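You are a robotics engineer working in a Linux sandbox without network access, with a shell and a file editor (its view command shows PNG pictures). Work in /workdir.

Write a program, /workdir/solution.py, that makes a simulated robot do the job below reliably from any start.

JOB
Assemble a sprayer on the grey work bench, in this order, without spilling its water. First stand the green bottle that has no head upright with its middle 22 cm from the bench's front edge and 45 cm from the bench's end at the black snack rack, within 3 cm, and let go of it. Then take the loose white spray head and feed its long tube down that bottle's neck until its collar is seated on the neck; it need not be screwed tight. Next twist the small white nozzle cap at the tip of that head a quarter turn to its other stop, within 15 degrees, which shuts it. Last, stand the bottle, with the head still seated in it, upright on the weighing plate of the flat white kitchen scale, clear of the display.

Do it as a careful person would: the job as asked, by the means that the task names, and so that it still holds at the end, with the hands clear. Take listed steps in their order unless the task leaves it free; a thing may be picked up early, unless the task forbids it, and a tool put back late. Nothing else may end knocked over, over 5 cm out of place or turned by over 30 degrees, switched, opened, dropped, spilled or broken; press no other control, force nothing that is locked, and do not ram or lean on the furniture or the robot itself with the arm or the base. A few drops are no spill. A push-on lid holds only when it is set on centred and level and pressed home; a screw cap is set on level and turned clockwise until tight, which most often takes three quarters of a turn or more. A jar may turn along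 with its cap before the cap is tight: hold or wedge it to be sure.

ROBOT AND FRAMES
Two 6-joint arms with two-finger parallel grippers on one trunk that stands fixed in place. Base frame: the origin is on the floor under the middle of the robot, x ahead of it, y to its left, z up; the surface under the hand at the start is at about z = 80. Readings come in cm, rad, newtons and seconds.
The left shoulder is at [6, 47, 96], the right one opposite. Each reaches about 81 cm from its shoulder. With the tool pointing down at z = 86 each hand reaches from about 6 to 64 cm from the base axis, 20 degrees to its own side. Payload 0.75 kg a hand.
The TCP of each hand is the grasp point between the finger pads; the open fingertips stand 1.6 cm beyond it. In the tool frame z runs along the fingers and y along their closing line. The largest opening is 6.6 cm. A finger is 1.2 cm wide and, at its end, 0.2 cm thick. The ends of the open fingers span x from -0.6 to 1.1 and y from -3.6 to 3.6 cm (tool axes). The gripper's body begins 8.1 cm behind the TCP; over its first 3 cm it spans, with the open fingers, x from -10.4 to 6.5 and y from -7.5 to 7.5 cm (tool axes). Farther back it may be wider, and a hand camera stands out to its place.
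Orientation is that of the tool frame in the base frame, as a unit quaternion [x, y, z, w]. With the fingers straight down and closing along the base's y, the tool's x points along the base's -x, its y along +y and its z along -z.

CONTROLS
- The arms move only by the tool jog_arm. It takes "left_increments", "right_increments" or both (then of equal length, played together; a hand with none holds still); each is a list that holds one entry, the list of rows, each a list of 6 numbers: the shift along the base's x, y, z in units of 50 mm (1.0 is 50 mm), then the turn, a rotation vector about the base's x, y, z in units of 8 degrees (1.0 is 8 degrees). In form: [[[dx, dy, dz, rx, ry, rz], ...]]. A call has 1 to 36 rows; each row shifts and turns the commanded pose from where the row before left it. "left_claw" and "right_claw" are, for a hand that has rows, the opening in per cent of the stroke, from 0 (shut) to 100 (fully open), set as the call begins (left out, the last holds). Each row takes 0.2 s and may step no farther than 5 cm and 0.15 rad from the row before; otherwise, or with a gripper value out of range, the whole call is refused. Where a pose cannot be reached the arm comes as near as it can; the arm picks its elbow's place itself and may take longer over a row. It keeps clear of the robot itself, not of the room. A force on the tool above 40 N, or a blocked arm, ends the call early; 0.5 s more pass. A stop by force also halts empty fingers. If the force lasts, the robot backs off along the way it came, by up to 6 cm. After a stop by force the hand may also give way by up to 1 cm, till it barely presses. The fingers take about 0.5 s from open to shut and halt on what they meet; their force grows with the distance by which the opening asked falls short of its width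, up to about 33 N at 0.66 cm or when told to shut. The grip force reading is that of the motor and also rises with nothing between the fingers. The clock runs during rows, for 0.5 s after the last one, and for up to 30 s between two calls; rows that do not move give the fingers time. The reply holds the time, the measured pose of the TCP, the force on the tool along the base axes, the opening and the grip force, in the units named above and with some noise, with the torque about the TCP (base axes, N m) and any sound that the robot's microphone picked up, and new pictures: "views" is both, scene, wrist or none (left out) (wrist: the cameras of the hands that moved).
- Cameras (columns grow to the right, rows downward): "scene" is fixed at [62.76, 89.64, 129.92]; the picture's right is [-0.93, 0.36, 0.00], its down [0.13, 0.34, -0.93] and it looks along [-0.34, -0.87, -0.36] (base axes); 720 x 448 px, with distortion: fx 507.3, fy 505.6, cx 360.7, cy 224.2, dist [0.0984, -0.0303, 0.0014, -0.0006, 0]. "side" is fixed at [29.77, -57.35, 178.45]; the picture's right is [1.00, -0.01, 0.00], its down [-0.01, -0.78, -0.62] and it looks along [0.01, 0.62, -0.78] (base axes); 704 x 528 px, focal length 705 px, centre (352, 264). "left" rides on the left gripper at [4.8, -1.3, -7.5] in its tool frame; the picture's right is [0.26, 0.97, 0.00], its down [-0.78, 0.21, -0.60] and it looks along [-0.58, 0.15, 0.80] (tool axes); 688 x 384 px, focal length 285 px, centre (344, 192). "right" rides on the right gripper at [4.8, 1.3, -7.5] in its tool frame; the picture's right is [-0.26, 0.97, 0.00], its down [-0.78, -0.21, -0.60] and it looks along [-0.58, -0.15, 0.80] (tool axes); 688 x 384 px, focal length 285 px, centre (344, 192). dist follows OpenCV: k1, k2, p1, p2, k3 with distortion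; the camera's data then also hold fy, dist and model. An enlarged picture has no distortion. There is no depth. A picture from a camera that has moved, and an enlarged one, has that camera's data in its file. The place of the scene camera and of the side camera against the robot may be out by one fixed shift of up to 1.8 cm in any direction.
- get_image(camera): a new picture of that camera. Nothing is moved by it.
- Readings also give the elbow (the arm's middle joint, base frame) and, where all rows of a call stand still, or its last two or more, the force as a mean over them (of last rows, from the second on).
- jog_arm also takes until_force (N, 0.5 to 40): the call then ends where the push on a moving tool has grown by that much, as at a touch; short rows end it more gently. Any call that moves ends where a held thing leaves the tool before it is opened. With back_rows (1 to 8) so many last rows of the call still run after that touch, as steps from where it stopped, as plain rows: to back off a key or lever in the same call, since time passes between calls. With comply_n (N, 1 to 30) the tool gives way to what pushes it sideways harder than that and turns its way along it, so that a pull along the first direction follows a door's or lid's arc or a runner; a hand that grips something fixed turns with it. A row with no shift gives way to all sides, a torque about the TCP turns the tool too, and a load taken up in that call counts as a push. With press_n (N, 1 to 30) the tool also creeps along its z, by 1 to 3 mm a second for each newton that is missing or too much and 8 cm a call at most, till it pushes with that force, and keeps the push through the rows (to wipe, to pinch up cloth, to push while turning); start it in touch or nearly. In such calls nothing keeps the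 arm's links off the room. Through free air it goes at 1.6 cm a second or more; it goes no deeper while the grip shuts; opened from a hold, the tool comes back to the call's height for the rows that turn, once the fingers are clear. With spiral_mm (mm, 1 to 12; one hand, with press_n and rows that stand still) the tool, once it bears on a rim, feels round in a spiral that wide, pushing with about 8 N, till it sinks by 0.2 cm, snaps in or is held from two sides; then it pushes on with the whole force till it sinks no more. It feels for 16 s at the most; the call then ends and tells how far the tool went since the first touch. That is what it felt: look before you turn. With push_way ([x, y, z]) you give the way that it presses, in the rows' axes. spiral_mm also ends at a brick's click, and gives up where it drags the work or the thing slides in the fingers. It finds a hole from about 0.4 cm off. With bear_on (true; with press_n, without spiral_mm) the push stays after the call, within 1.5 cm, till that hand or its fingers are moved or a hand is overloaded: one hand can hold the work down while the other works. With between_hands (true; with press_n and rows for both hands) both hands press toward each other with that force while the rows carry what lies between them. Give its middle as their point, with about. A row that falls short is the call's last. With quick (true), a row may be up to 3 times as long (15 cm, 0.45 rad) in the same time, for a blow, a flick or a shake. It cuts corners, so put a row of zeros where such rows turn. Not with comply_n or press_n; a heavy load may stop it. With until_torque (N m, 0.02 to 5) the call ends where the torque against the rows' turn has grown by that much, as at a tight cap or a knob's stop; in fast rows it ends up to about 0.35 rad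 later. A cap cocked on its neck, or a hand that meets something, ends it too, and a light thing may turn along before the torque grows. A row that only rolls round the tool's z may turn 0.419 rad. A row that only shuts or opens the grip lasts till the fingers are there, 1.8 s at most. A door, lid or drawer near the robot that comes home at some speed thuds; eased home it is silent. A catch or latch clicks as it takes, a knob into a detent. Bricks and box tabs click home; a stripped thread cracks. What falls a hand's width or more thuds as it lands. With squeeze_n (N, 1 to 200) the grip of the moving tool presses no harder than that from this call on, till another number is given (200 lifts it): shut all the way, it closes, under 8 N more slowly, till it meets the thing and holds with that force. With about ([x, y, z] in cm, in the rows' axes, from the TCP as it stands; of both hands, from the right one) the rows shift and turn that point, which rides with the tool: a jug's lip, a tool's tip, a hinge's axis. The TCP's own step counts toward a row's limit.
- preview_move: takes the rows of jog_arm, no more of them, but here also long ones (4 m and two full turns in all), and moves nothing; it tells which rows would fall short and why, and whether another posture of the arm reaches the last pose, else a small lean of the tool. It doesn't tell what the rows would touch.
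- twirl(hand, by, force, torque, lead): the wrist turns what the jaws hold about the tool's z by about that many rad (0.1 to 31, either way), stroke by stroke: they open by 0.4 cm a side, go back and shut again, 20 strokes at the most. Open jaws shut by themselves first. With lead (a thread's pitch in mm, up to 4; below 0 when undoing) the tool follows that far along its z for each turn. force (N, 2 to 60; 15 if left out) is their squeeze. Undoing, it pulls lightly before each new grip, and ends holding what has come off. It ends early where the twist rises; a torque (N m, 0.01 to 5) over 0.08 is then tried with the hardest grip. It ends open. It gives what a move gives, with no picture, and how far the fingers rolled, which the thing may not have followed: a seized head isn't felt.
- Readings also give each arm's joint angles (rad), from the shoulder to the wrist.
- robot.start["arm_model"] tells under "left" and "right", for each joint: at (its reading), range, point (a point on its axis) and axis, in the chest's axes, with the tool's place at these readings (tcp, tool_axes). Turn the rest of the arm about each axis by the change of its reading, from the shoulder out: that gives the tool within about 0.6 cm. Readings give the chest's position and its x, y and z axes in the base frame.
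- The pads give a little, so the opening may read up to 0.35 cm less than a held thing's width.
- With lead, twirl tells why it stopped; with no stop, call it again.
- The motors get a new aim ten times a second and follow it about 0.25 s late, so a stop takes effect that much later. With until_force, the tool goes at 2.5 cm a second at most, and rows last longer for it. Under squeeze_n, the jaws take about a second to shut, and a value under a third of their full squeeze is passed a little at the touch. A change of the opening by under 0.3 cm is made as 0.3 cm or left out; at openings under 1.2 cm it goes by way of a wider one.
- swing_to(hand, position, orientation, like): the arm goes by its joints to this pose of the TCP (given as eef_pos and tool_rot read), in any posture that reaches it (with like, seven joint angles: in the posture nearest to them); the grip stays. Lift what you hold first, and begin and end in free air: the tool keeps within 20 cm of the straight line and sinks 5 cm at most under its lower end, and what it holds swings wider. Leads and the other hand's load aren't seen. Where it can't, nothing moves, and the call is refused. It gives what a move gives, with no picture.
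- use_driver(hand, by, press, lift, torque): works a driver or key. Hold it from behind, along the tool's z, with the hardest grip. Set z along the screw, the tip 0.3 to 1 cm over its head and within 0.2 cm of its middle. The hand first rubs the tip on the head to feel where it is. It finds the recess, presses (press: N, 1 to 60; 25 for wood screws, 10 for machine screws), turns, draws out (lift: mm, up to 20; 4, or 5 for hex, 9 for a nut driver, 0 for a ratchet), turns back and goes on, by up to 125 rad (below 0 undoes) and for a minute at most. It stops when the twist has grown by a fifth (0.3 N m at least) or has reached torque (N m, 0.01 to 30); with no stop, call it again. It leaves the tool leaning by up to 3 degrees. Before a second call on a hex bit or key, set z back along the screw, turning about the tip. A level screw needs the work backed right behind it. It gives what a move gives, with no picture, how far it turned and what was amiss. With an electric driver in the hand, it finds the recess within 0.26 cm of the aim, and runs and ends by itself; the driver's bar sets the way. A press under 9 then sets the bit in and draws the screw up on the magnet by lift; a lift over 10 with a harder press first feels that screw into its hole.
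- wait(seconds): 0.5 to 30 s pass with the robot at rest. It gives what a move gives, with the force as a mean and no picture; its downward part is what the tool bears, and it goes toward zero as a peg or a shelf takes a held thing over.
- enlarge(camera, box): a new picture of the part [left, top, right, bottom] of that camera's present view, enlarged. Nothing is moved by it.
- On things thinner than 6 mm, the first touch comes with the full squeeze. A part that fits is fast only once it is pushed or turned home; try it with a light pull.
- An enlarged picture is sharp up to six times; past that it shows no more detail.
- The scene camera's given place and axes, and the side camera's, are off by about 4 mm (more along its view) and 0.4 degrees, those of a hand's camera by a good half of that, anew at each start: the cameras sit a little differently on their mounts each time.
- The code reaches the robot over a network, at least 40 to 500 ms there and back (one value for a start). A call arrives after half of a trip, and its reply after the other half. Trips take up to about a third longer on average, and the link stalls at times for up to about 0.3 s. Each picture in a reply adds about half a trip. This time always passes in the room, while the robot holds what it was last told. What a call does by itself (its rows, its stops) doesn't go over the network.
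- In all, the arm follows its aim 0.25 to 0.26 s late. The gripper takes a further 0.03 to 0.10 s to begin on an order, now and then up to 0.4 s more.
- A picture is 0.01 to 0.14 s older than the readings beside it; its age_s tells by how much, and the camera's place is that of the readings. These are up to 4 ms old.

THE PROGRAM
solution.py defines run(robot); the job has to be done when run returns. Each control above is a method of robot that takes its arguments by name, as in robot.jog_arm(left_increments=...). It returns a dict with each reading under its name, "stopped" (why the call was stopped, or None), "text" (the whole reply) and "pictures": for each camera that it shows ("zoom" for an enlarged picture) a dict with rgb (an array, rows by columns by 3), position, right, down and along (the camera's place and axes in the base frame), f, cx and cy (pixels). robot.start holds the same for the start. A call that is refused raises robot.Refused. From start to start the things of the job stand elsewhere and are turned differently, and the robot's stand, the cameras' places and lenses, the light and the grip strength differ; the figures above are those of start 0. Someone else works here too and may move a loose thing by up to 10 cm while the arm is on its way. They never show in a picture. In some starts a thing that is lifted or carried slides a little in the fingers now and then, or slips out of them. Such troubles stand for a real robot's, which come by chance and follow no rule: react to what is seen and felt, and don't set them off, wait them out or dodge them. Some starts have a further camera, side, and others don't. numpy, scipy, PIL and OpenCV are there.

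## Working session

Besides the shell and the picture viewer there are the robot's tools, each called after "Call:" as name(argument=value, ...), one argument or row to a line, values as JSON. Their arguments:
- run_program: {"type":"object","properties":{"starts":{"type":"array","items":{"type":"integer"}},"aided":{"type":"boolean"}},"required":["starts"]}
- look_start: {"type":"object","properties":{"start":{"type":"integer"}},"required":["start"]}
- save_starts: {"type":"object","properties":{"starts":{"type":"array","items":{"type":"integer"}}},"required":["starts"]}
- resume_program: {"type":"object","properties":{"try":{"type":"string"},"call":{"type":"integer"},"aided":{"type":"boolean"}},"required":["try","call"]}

Start 0 reads:
time_s: 0.0
left_eef_pos: [27.93, 21.9, 112.87]
left_tool_rot: [0.0, 1.0, 0.004, -0.004]
left_contact_force: [0.1, 0.6, 0.3]
left_wrist_torque: [0.05, 0.05, 0.03]
left_gripper_width: 6.6
left_grip_force: 0.1
left_joint angles: [0.853, -0.056, 0.0, 1.405, 0.0, 1.803, 0.853]
left_elbow: [8.79, 43.81, 126.31]
right_eef_pos: [30.0, -47.09, 115.73]
right_tool_rot: [0.0, 1.0, -0.001, -0.005]
right_contact_force: [0.1, -0.5, 1.2]
right_wrist_torque: [0.0, -0.04, 0.03]
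right_gripper_width: 6.6
right_grip_force: 0.0
right_joint angles: [-0.002, -0.335, 0.0, 1.588, -0.002, 1.901, -0.002]
right_elbow: [1.71, -46.99, 126.29]
chest position: [-0.01, 0.01, 96.0]
chest axes: [[1.0, 0.0, 0.0], [0.0, 1.0, 0.0], [0.0, 0.0, 1.0]]
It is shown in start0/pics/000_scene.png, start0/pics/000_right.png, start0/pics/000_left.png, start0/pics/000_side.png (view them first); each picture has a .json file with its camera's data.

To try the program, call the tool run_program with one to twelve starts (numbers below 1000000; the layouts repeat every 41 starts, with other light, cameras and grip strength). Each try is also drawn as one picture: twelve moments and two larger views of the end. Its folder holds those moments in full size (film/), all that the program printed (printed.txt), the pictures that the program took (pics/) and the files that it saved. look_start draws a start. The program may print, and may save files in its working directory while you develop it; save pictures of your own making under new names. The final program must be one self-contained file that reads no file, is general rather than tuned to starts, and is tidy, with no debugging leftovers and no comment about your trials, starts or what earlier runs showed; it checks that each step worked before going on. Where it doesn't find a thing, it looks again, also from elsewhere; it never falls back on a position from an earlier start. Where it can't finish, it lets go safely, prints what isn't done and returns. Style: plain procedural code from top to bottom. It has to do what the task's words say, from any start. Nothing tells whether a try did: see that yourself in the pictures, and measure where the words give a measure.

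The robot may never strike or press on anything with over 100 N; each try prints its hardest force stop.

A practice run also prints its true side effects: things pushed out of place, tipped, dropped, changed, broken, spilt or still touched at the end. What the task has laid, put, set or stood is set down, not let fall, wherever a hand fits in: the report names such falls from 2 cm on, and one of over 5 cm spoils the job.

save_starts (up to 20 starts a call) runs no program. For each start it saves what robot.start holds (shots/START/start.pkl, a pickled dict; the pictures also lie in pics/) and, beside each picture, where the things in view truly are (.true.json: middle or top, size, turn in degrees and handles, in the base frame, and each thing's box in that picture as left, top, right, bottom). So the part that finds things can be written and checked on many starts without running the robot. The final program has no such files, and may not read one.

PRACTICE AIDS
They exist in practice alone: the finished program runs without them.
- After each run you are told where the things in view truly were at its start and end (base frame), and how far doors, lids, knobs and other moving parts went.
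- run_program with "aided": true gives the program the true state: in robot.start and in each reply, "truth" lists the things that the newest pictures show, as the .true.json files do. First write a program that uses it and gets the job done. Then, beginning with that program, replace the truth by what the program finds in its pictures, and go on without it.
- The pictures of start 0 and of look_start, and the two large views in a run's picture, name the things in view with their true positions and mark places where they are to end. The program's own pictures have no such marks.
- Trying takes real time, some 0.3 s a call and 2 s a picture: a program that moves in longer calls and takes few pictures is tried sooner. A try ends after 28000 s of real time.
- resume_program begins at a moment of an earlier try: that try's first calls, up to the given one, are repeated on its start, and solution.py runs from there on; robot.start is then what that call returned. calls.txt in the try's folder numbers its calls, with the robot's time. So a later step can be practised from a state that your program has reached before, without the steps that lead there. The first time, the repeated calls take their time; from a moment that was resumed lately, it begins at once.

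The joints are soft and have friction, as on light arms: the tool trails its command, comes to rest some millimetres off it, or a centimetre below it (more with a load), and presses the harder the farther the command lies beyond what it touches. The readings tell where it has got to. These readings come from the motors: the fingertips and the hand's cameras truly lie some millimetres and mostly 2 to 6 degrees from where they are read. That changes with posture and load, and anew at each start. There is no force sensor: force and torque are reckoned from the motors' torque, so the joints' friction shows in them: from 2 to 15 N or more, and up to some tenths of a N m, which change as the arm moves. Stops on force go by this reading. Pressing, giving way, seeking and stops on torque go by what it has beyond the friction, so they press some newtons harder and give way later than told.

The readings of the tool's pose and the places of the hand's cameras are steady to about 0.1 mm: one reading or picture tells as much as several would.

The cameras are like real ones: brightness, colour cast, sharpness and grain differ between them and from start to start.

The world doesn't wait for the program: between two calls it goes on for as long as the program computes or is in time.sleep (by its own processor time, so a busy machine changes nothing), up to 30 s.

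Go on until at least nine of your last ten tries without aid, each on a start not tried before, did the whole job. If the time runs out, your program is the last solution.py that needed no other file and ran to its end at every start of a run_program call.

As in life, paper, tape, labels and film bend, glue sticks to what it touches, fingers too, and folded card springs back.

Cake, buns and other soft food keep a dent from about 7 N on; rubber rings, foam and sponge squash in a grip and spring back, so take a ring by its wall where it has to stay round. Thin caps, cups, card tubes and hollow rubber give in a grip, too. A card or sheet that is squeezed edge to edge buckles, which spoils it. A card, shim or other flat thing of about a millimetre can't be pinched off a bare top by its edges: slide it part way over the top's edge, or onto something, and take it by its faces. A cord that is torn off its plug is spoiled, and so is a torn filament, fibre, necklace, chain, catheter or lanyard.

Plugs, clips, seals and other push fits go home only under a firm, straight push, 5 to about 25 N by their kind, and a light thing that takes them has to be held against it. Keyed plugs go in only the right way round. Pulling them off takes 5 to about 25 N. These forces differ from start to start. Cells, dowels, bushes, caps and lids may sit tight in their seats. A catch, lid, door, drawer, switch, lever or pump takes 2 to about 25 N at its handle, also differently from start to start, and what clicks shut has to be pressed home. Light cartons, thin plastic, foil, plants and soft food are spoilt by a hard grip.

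```bash
cd /workdir; ls -laR . | head -50; cat start0/pics/*.json; nproc; free -g; python3 -c "import cv2, numpy, scipy, sys; print(cv2.__version__, numpy.__version__, scipy.__version__, sys.version)"; pip list 2>/dev/null
```

```text
.:
total 16
drwxr-xr-x  4 agent agent 4096 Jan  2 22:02 .
drwxr-xr-x 22 root  root  4096 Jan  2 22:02 ..
drwxr-xr-x  2 agent agent 4096 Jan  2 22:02 pics
drwxr-xr-x  3 agent agent 4096 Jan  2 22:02 start0

./pics:
total 8
drwxr-xr-x 2 agent agent 4096 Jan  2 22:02 .
drwxr-xr-x 4 agent agent 4096 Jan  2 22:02 ..

./start0:
total 12
drwxr-xr-x 3 agent agent 4096 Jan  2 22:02 .
drwxr-xr-x 4 agent agent 4096 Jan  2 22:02 ..
drwxr-xr-x 2 agent agent 4096 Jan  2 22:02 pics

./start0/pics:
total 1544
drwxr-xr-x 2 agent agent   4096 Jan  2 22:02 .
drwxr-xr-x 3 agent agent   4096 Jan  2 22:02 ..
-rw-r--r-- 1 agent agent    194 Jan  1  1970 000_left.json
-rw-r--r-- 1 agent agent 350318 Jan  1  1970 000_left.png
-rw-r--r-- 1 agent agent    198 Jan  1  1970 000_right.json
-rw-r--r-- 1 agent agent 299929 Jan  1  1970 000_right.png
-rw-r--r-- 1 agent agent    275 Jan  1  1970 000_scene.json
-rw-r--r-- 1 agent agent 423186 Jan  1  1970 000_scene.png
-rw-r--r-- 1 agent agent    190 Jan  1  1970 000_side.json
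-rw-r--r-- 1 agent agent 473324 Jan  1  1970 000_side.png
{"position": [23.23, 20.51, 120.4], "right": [-0.257, 0.9663, 0.0115], "down": [0.7793, 0.2001, 0.5938], "along": [0.5715, 0.1616, -0.8045], "f": 285.4, "cx": 344.0, "cy": 192.0, "age_s": 0.023}{"position": [25.24, -45.73, 123.22], "right": [0.2565, 0.9666, -0.0039], "down": [0.7819, -0.205, 0.5887], "along": [0.5683, -0.1542, -0.8083], "f": 285.4, "cx": 344.0, "cy": 192.0, "age_s": 0.041}{"position": [62.76, 89.64, 129.92], "right": [-0.9321, 0.3623, 0.0], "down": [0.1317, 0.3387, -0.9316], "along": [-0.3375, -0.8683, -0.3634], "f": 507.3, "cx": 360.7, "cy": 224.2, "fy": 505.6, "dist": [0.0984, -0.0303, 0.0014, -0.0006, 0], "model": "radial", "age_s": 0.098}{"position": [29.77, -57.35, 178.45], "right": [1.0, -0.008, 0.0], "down": [-0.0063, -0.7822, -0.623], "along": [0.005, 0.623, -0.7822], "f": 705.3, "cx": 352.0, "cy": 264.0, "age_s": 0.092}2
               total        used        free      shared  buff/cache   available
Mem:               3           0           3           0           0           3
Swap:              0           0           0
4.12.0 2.3.5 1.16.1 3.13.15 (main, Aug  5 2026, 12:25:43) [GCC 15.3.0]
```

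View /workdir/start0/pics/000_scene.png

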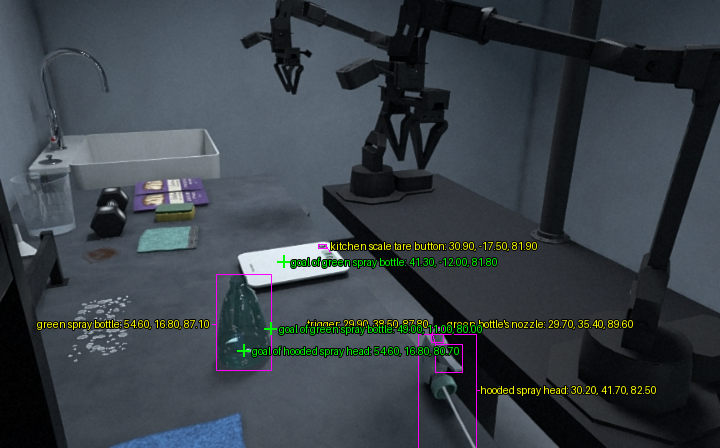

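View /workdir/start0/pics/000_side.png

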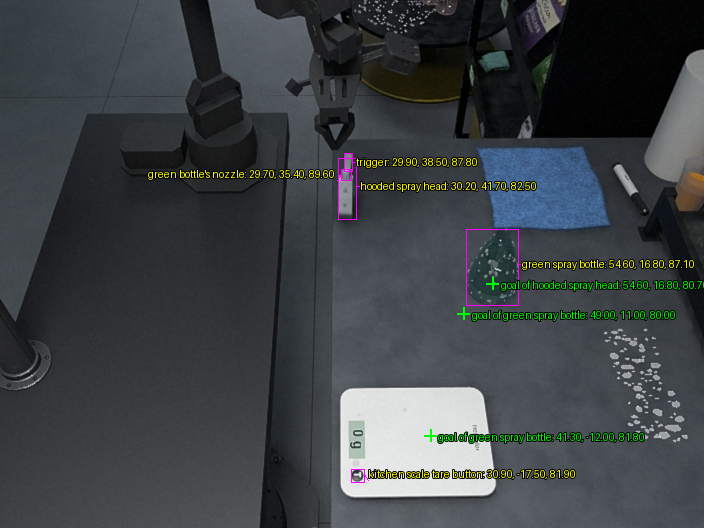

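View /workdir/start0/pics/000_left.png

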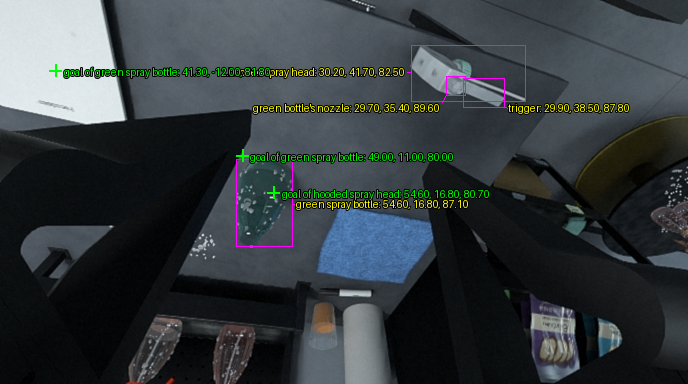

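View /workdir/start0/pics/000_right.png

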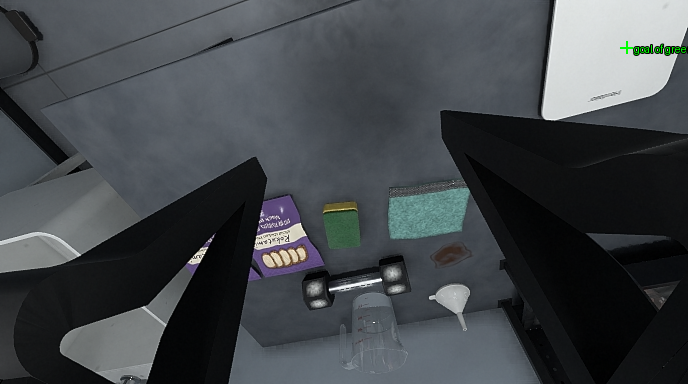

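Call:
save_starts(
  starts=[0,1,2,3,4,5,6,7,8,9,10,11,12,13,14,15,16,17,18,19],
)

```text
shots/0: start.pkl, pics/000_scene.true.json, pics/000_right.true.json, pics/000_left.true.json, pics/000_side.true.json
start 1: the simulator could not run this start; take another
shots/2: start.pkl, pics/000_scene.true.json, pics/000_right.true.json, pics/000_left.true.json, pics/000_side.true.json
shots/3: start.pkl, pics/000_scene.true.json, pics/000_right.true.json, pics/000_left.true.json, pics/000_side.true.json
shots/4: start.pkl, pics/000_scene.true.json, pics/000_right.true.json, pics/000_left.true.json, pics/000_side.true.json
shots/5: start.pkl, pics/000_scene.true.json, pics/000_right.true.json, pics/000_left.true.json, pics/000_side.true.json
shots/6: start.pkl, pics/000_scene.true.json, pics/000_right.true.json, pics/000_left.true.json, pics/000_side.true.json
shots/7: start.pkl, pics/000_scene.true.json, pics/000_right.true.json, pics/000_left.true.json, pics/000_side.true.json
shots/8: start.pkl, pics/000_scene.true.json, pics/000_right.true.json, pics/000_left.true.json, pics/000_side.true.json
shots/9: start.pkl, pics/000_scene.true.json, pics/000_right.true.json, pics/000_left.true.json, pics/000_side.true.json
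shots/10: start.pkl, pics/000_scene.true.json, pics/000_right.true.json, pics/000_left.true.json, pics/000_side.true.json
shots/11: start.pkl, pics/000_scene.true.json, pics/000_right.true.json, pics/000_left.true.json, pics/000_side.true.json
shots/12: start.pkl, pics/000_scene.true.json, pics/000_right.true.json, pics/000_left.true.json, pics/000_side.true.json
shots/13: start.pkl, pics/000_scene.true.json, pics/000_right.true.json, pics/000_left.true.json, pics/000_side.true.json
shots/14: start.pkl, pics/000_scene.true.json, pics/000_right.true.json, pics/000_left.true.json, pics/000_side.true.json
shots/15: start.pkl, pics/000_scene.true.json, pics/000_right.true.json, pics/000_left.true.json, pics/000_side.true.json
shots/16: start.pkl, pics/000_scene.true.json, pics/000_right.true.json, pics/000_left.true.json, pics/000_side.true.json
shots/17: start.pkl, pics/000_scene.true.json, pics/000_right.true.json, pics/000_left.true.json, pics/000_side.true.json
shots/18: start.pkl, pics/000_scene.true.json, pics/000_right.true.json, pics/000_left.true.json, pics/000_side.true.json
shots/19: start.pkl, pics/000_scene.true.json, pics/000_right.true.json, pics/000_left.true.json, pics/000_side.true.json
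```

```bash
cd /workdir; ls -R shots/0 shots/2; cat shots/0/pics/000_scene.true.json; echo; cat shots/0/pics/000_side.true.json; python3 -c "
import pickle
d=pickle.load(open('shots/0/start.pkl','rb'))
for k,v in d.items():
    if k=='pictures':
        for c,p in v.items(): print(c,{a:(b if a!='rgb' else b.shape) for a,b in p.items()})
    else: print(k,':',v)
"
```

```text
shots/0:
pics
start.pkl

shots/0/pics:
000_left.json
000_left.png
000_left.true.json
000_right.json
000_right.png
000_right.true.json
000_scene.json
000_scene.png
000_scene.true.json
000_side.json
000_side.png
000_side.true.json

shots/2:
pics
start.pkl

shots/2/pics:
000_left.json
000_left.png
000_left.true.json
000_right.json
000_right.png
000_right.true.json
000_scene.json
000_scene.png
000_scene.true.json
000_side.json
000_side.png
000_side.true.json
{"time_s": 0.0, "things": [{"name": "green spray bottle", "centre": [54.6, 16.8, 87.1], "size": [8.3, 8.3, 14.2], "yaw": 36.0, "tilt": 0, "foot_top_z": [80.0, 94.2], "box": [216, 274, 271, 370]}, {"name": "strip for the arms' bases", "top": [40.0, -19.0, 80.0], "size": [146.0, 25.0], "yaw": -90.0}, {"name": "hooded spray head", "centre": [30.2, 41.7, 82.5], "size": [8.9, 3.4, 19.1], "yaw": -94.0, "tilt": 75, "foot_top_z": [75.7, 89.2], "box": [418, 334, 476, 451]}, {"name": "green bottle's nozzle", "centre": [29.7, 35.4, 89.6], "handles": [[29.7, 35.5, 89.8]], "moves": "turns", "axis": [0.02, 0.26, 0.97], "pivot": [29.7, 35.3, 89.2], "now": 90.0, "shut_open": [0.0, 90.0], "box": [431, 327, 443, 342]}, {"name": "kitchen scale pan", "top": [41.3, -12.0, 81.8], "size": [14.6, 14.0], "yaw": -90.0}, {"name": "trigger", "centre": [29.9, 38.5, 87.8], "handles": [[30.0, 39.7, 88.3]], "moves": "turns", "axis": [-1.0, 0.08, 0.0], "pivot": [29.7, 35.9, 87.9],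 "now": -0.0, "shut_open": [0.0, 20.0], "box": [435, 344, 462, 372]}, {"name": "kitchen scale tare button", "centre": [30.9, -17.5, 81.9], "handles": [[30.9, -17.5, 82.1]], "moves": "slides", "axis": [0.0, 0.0, -1.0], "now": -0.0, "shut_open": [0.0, 0.2], "box": [318, 244, 326, 248]}]}
{"time_s": 0.0, "things": [{"name": "green spray bottle", "centre": [54.6, 16.8, 87.1], "size": [8.3, 8.3, 14.2], "yaw": 36.0, "tilt": 0, "foot_top_z": [80.0, 94.2], "box": [466, 229, 518, 305]}, {"name": "strip for the arms' bases", "top": [40.0, -19.0, 80.0], "size": [146.0, 25.0], "yaw": -90.0}, {"name": "hooded spray head", "centre": [30.2, 41.7, 82.5], "size": [8.9, 3.4, 19.1], "yaw": -94.0, "tilt": 75, "foot_top_z": [75.7, 89.2], "box": [338, 158, 356, 219]}, {"name": "green bottle's nozzle", "centre": [29.7, 35.4, 89.6], "handles": [[29.7, 35.5, 89.8]], "moves": "turns", "axis": [0.02, 0.26, 0.97], "pivot": [29.7, 35.3, 89.2], "now": 90.0, "shut_open": [0.0, 90.0], "box": [341, 169, 351, 180]}, {"name": "kitchen scale pan", "top": [41.3, -12.0, 81.8], "size": [14.6, 14.0], "yaw": -90.0}, {"name": "trigger", "centre": [29.9, 38.5, 87.8], "handles": [[30.0, 39.7, 88.3]], "moves": "turns", "axis": [-1.0, 0.08, 0.0], "pivot": [29.7, 35.9, 87.9], "now": -0.0, "shut_open": [0.0, 20.0], "box": [344, 153, 352, 171]}, {"name": "kitchen scale tare button", "centre": [30.9, -17.5, 81.9], "handles": [[30.9, -17.5, 82.1]], "moves": "slides", "axis": [0.0, 0.0, -1.0], "now": -0.0, "shut_open": [0.0, 0.2], "box": [351, 469, 364, 482]}]}stopped : None
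text : time_s: 0.0
left_eef_pos: [27.93, 21.9, 112.87]
left_tool_rot: [0.0, 1.0, 0.004, -0.004]
left_contact_force: [0.1, 0.6, 0.3]
left_wrist_torque: [0.05, 0.05, 0.03]
left_gripper_width: 6.6
left_grip_force: 0.1
left_joint angles: [0.853, -0.056, 0.0, 1.405, 0.0, 1.803, 0.853]
left_elbow: [8.79, 43.81, 126.31]
right_eef_pos: [30.0, -47.09, 115.73]
right_tool_rot: [0.0, 1.0, -0.001, -0.005]
right_contact_force: [0.1, -0.5, 1.2]
right_wrist_torque: [0.0, -0.04, 0.03]
right_gripper_width: 6.6
right_grip_force: 0.0
right_joint angles: [-0.002, -0.335, 0.0, 1.588, -0.002, 1.901, -0.002]
right_elbow: [1.71, -46.99, 126.29]
chest position: [-0.01, 0.01, 96.0]
chest axes: [[1.0, 0.0, 0.0], [0.0, 1.0, 0.0], [0.0, 0.0, 1.0]]
time_s : 0.0
left_eef_pos : [27.93, 21.9, 112.87]
left_tool_rot : [0.0, 1.0, 0.004, -0.004]
left_contact_force : [0.1, 0.6, 0.3]
left_wrist_torque : [0.05, 0.05, 0.03]
left_gripper_width : 6.6
left_grip_force : 0.1
left_joint angles : [0.853, -0.056, 0.0, 1.405, 0.0, 1.803, 0.853]
left_elbow : [8.79, 43.81, 126.31]
right_eef_pos : [30.0, -47.09, 115.73]
right_tool_rot : [0.0, 1.0, -0.001, -0.005]
right_contact_force : [0.1, -0.5, 1.2]
right_wrist_torque : [0.0, -0.04, 0.03]
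right_gripper_width : 6.6
right_grip_force : 0.0
right_joint angles : [-0.002, -0.335, 0.0, 1.588, -0.002, 1.901, -0.002]
right_elbow : [1.71, -46.99, 126.29]
chest position : [-0.01, 0.01, 96.0]
chest axes : [[1.0, 0.0, 0.0], [0.0, 1.0, 0.0], [0.0, 0.0, 1.0]]
scene {'position': array([ 62.76,  89.64, 129.92]), 'right': array([-0.9321,  0.3623,  0.    ]), 'down': array([ 0.1317,  0.3387, -0.9316]), 'along': array([-0.3375, -0.8683, -0.3634]), 'f': 507.3, 'cx': 360.7, 'cy': 224.2, 'fy': 505.6, 'dist': array([ 0.0984, -0.0303,  0.0014, -0.0006,  0.    ]), 'model': 'radial', 'age_s': 0.098, 'rgb': (448, 720, 3)}
right {'position': array([ 25.24, -45.73, 123.22]), 'right': array([ 0.2565,  0.9666, -0.0039]), 'down': array([ 0.7819, -0.205 ,  0.5887]), 'along': array([ 0.5683, -0.1542, -0.8083]), 'f': 285.4, 'cx': 344.0, 'cy': 192.0, 'age_s': 0.041, 'rgb': (384, 688, 3)}
left {'position': array([ 23.23,  20.51, 120.4 ]), 'right': array([-0.257 ,  0.9663,  0.0115]), 'down': array([0.7793, 0.2001, 0.5938]), 'along': array([ 0.5715,  0.1616, -0.8045]), 'f': 285.4, 'cx': 344.0, 'cy': 192.0, 'age_s': 0.023, 'rgb': (384, 688, 3)}
side {'position': array([ 29.77, -57.35, 178.45]), 'right': array([ 1.   , -0.008,  0.   ]), 'down': array([-0.0063, -0.7822, -0.623 ]), 'along': array([ 0.005 ,  0.623 , -0.7822]), 'f': 705.3, 'cx': 352.0, 'cy': 264.0, 'age_s': 0.092, 'rgb': (528, 704, 3)}
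arm_model : {'left': {'at': [0.85312, -0.0555, 0.0, 1.40586, -0.0007, 1.8031, 0.85294], 'range': [[-3.05433, 3.05433], [-1.81514, 1.22173], [0.0, 0.0], [0.03491, 3.10669], [-3.05433, 3.05433], [-1.8326, 2.19911], [-3.05433, 3.05433]], 'point': [[6.0, 47.0, -4.81], [6.0, 47.0, 0.0], [6.0, 47.0, 0.0], [8.82, 43.77, 30.28], [21.65, 29.07, 34.66], [28.07, 21.72, 36.84], [27.99, 21.82, 26.37]], 'axis': [[0.0, 0.0, -1.0], [0.7533, 0.6577, 0.0], [0.0, 0.0, 0.0], [0.7533, 0.6577, 0.0], [-0.6418, 0.7351, -0.2187], [0.7532, 0.6578, 0.0007], [0.0072, -0.0094, 0.9999]], 'slides': [False, False, False, False, False, False, False], 'tcp': [27.93, 21.91, 16.87], 'tool_axes': [[-1.0, -0.0009, 0.0064], [-0.0008, 1.0, 0.0094], [-0.0064, 0.0094, -0.9999]]}, 'right': {'at': [-0.00157, -0.33545, 0.0, 1.5879, -0.00209, 1.90031, -0.00262], 'range': [[-3.05433, 3.05433], [-1.81514, 1.22173], [0.0, 0.0], [0.03491, 3.10669], [-3.05433, 3.05433], [-1.8326, 2.19911], [-3.05433, 3.05433]], 'point': [[6.0, -47.0, -4.8], [6.0, -47.0, 0.0], [6.0, -47.0, 0.0], [1.75, -46.99, 30.29], [20.74, -47.02, 36.55], [30.24, -47.04, 39.68], [30.12, -47.06, 29.21]], 'axis': [[0.0, 0.0, 1.0], [0.0016, 1.0, 0.0], [0.0, 0.0, 0.0], [0.0016, 1.0, 0.0], [0.9497, -0.0015, 0.313], [0.0022, 1.0, -0.002], [-0.0112, -0.002, -0.9999]], 'slides': [False, False, False, False, False, False, False], 'tcp': [30.02, -47.08, 19.71], 'tool_axes': [[-0.9999, 0.0004, 0.0104], [0.0004, 1.0, -0.002], [-0.0104, -0.002, -0.9999]]}}
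```

Call:
save_starts(
  starts=[20,21,22,23,24,25,26,27,28,29,30,31,32,33,34,35,36,37,38,39],
)

```text
shots/20: start.pkl, pics/000_scene.true.json, pics/000_right.true.json, pics/000_left.true.json, pics/000_side.true.json
shots/21: start.pkl, pics/000_scene.true.json, pics/000_right.true.json, pics/000_left.true.json, pics/000_side.true.json
shots/22: start.pkl, pics/000_scene.true.json, pics/000_right.true.json, pics/000_left.true.json, pics/000_side.true.json
shots/23: start.pkl, pics/000_scene.true.json, pics/000_right.true.json, pics/000_left.true.json, pics/000_side.true.json
shots/24: start.pkl, pics/000_scene.true.json, pics/000_right.true.json, pics/000_left.true.json, pics/000_side.true.json
shots/25: start.pkl, pics/000_scene.true.json, pics/000_right.true.json, pics/000_left.true.json, pics/000_side.true.json
shots/26: start.pkl, pics/000_scene.true.json, pics/000_right.true.json, pics/000_left.true.json, pics/000_side.true.json
shots/27: start.pkl, pics/000_scene.true.json, pics/000_right.true.json, pics/000_left.true.json, pics/000_side.true.json
shots/28: start.pkl, pics/000_scene.true.json, pics/000_right.true.json, pics/000_left.true.json, pics/000_side.true.json
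shots/29: start.pkl, pics/000_scene.true.json, pics/000_right.true.json, pics/000_left.true.json, pics/000_side.true.json
shots/30: start.pkl, pics/000_scene.true.json, pics/000_right.true.json, pics/000_left.true.json, pics/000_side.true.json
shots/31: start.pkl, pics/000_scene.true.json, pics/000_right.true.json, pics/000_left.true.json, pics/000_side.true.json
shots/32: start.pkl, pics/000_scene.true.json, pics/000_right.true.json, pics/000_left.true.json, pics/000_side.true.json
shots/33: start.pkl, pics/000_scene.true.json, pics/000_right.true.json, pics/000_left.true.json, pics/000_side.true.json
shots/34: start.pkl, pics/000_scene.true.json, pics/000_right.true.json, pics/000_left.true.json, pics/000_side.true.json
shots/35: start.pkl, pics/000_scene.true.json, pics/000_right.true.json, pics/000_left.true.json, pics/000_side.true.json
shots/36: start.pkl, pics/000_scene.true.json, pics/000_right.true.json, pics/000_left.true.json, pics/000_side.true.json
shots/37: start.pkl, pics/000_scene.true.json, pics/000_right.true.json, pics/000_left.true.json, pics/000_side.true.json
shots/38: start.pkl, pics/000_scene.true.json, pics/000_right.true.json, pics/000_left.true.json, pics/000_side.true.json
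shots/39: start.pkl, pics/000_scene.true.json, pics/000_right.true.json, pics/000_left.true.json, pics/000_side.true.json
```

Call:
save_starts(
  starts=[40,41,42,43,44,45],
)

```text
shots/40: start.pkl, pics/000_scene.true.json, pics/000_right.true.json, pics/000_left.true.json, pics/000_side.true.json
shots/41: start.pkl, pics/000_scene.true.json, pics/000_right.true.json, pics/000_left.true.json, pics/000_side.true.json
shots/42: start.pkl, pics/000_scene.true.json, pics/000_right.true.json, pics/000_left.true.json, pics/000_side.true.json
shots/43: start.pkl, pics/000_scene.true.json, pics/000_right.true.json, pics/000_left.true.json, pics/000_side.true.json
shots/44: start.pkl, pics/000_scene.true.json, pics/000_right.true.json, pics/000_left.true.json, pics/000_side.true.json
shots/45: start.pkl, pics/000_scene.true.json, pics/000_right.true.json, pics/000_left.true.json, pics/000_side.true.json
```

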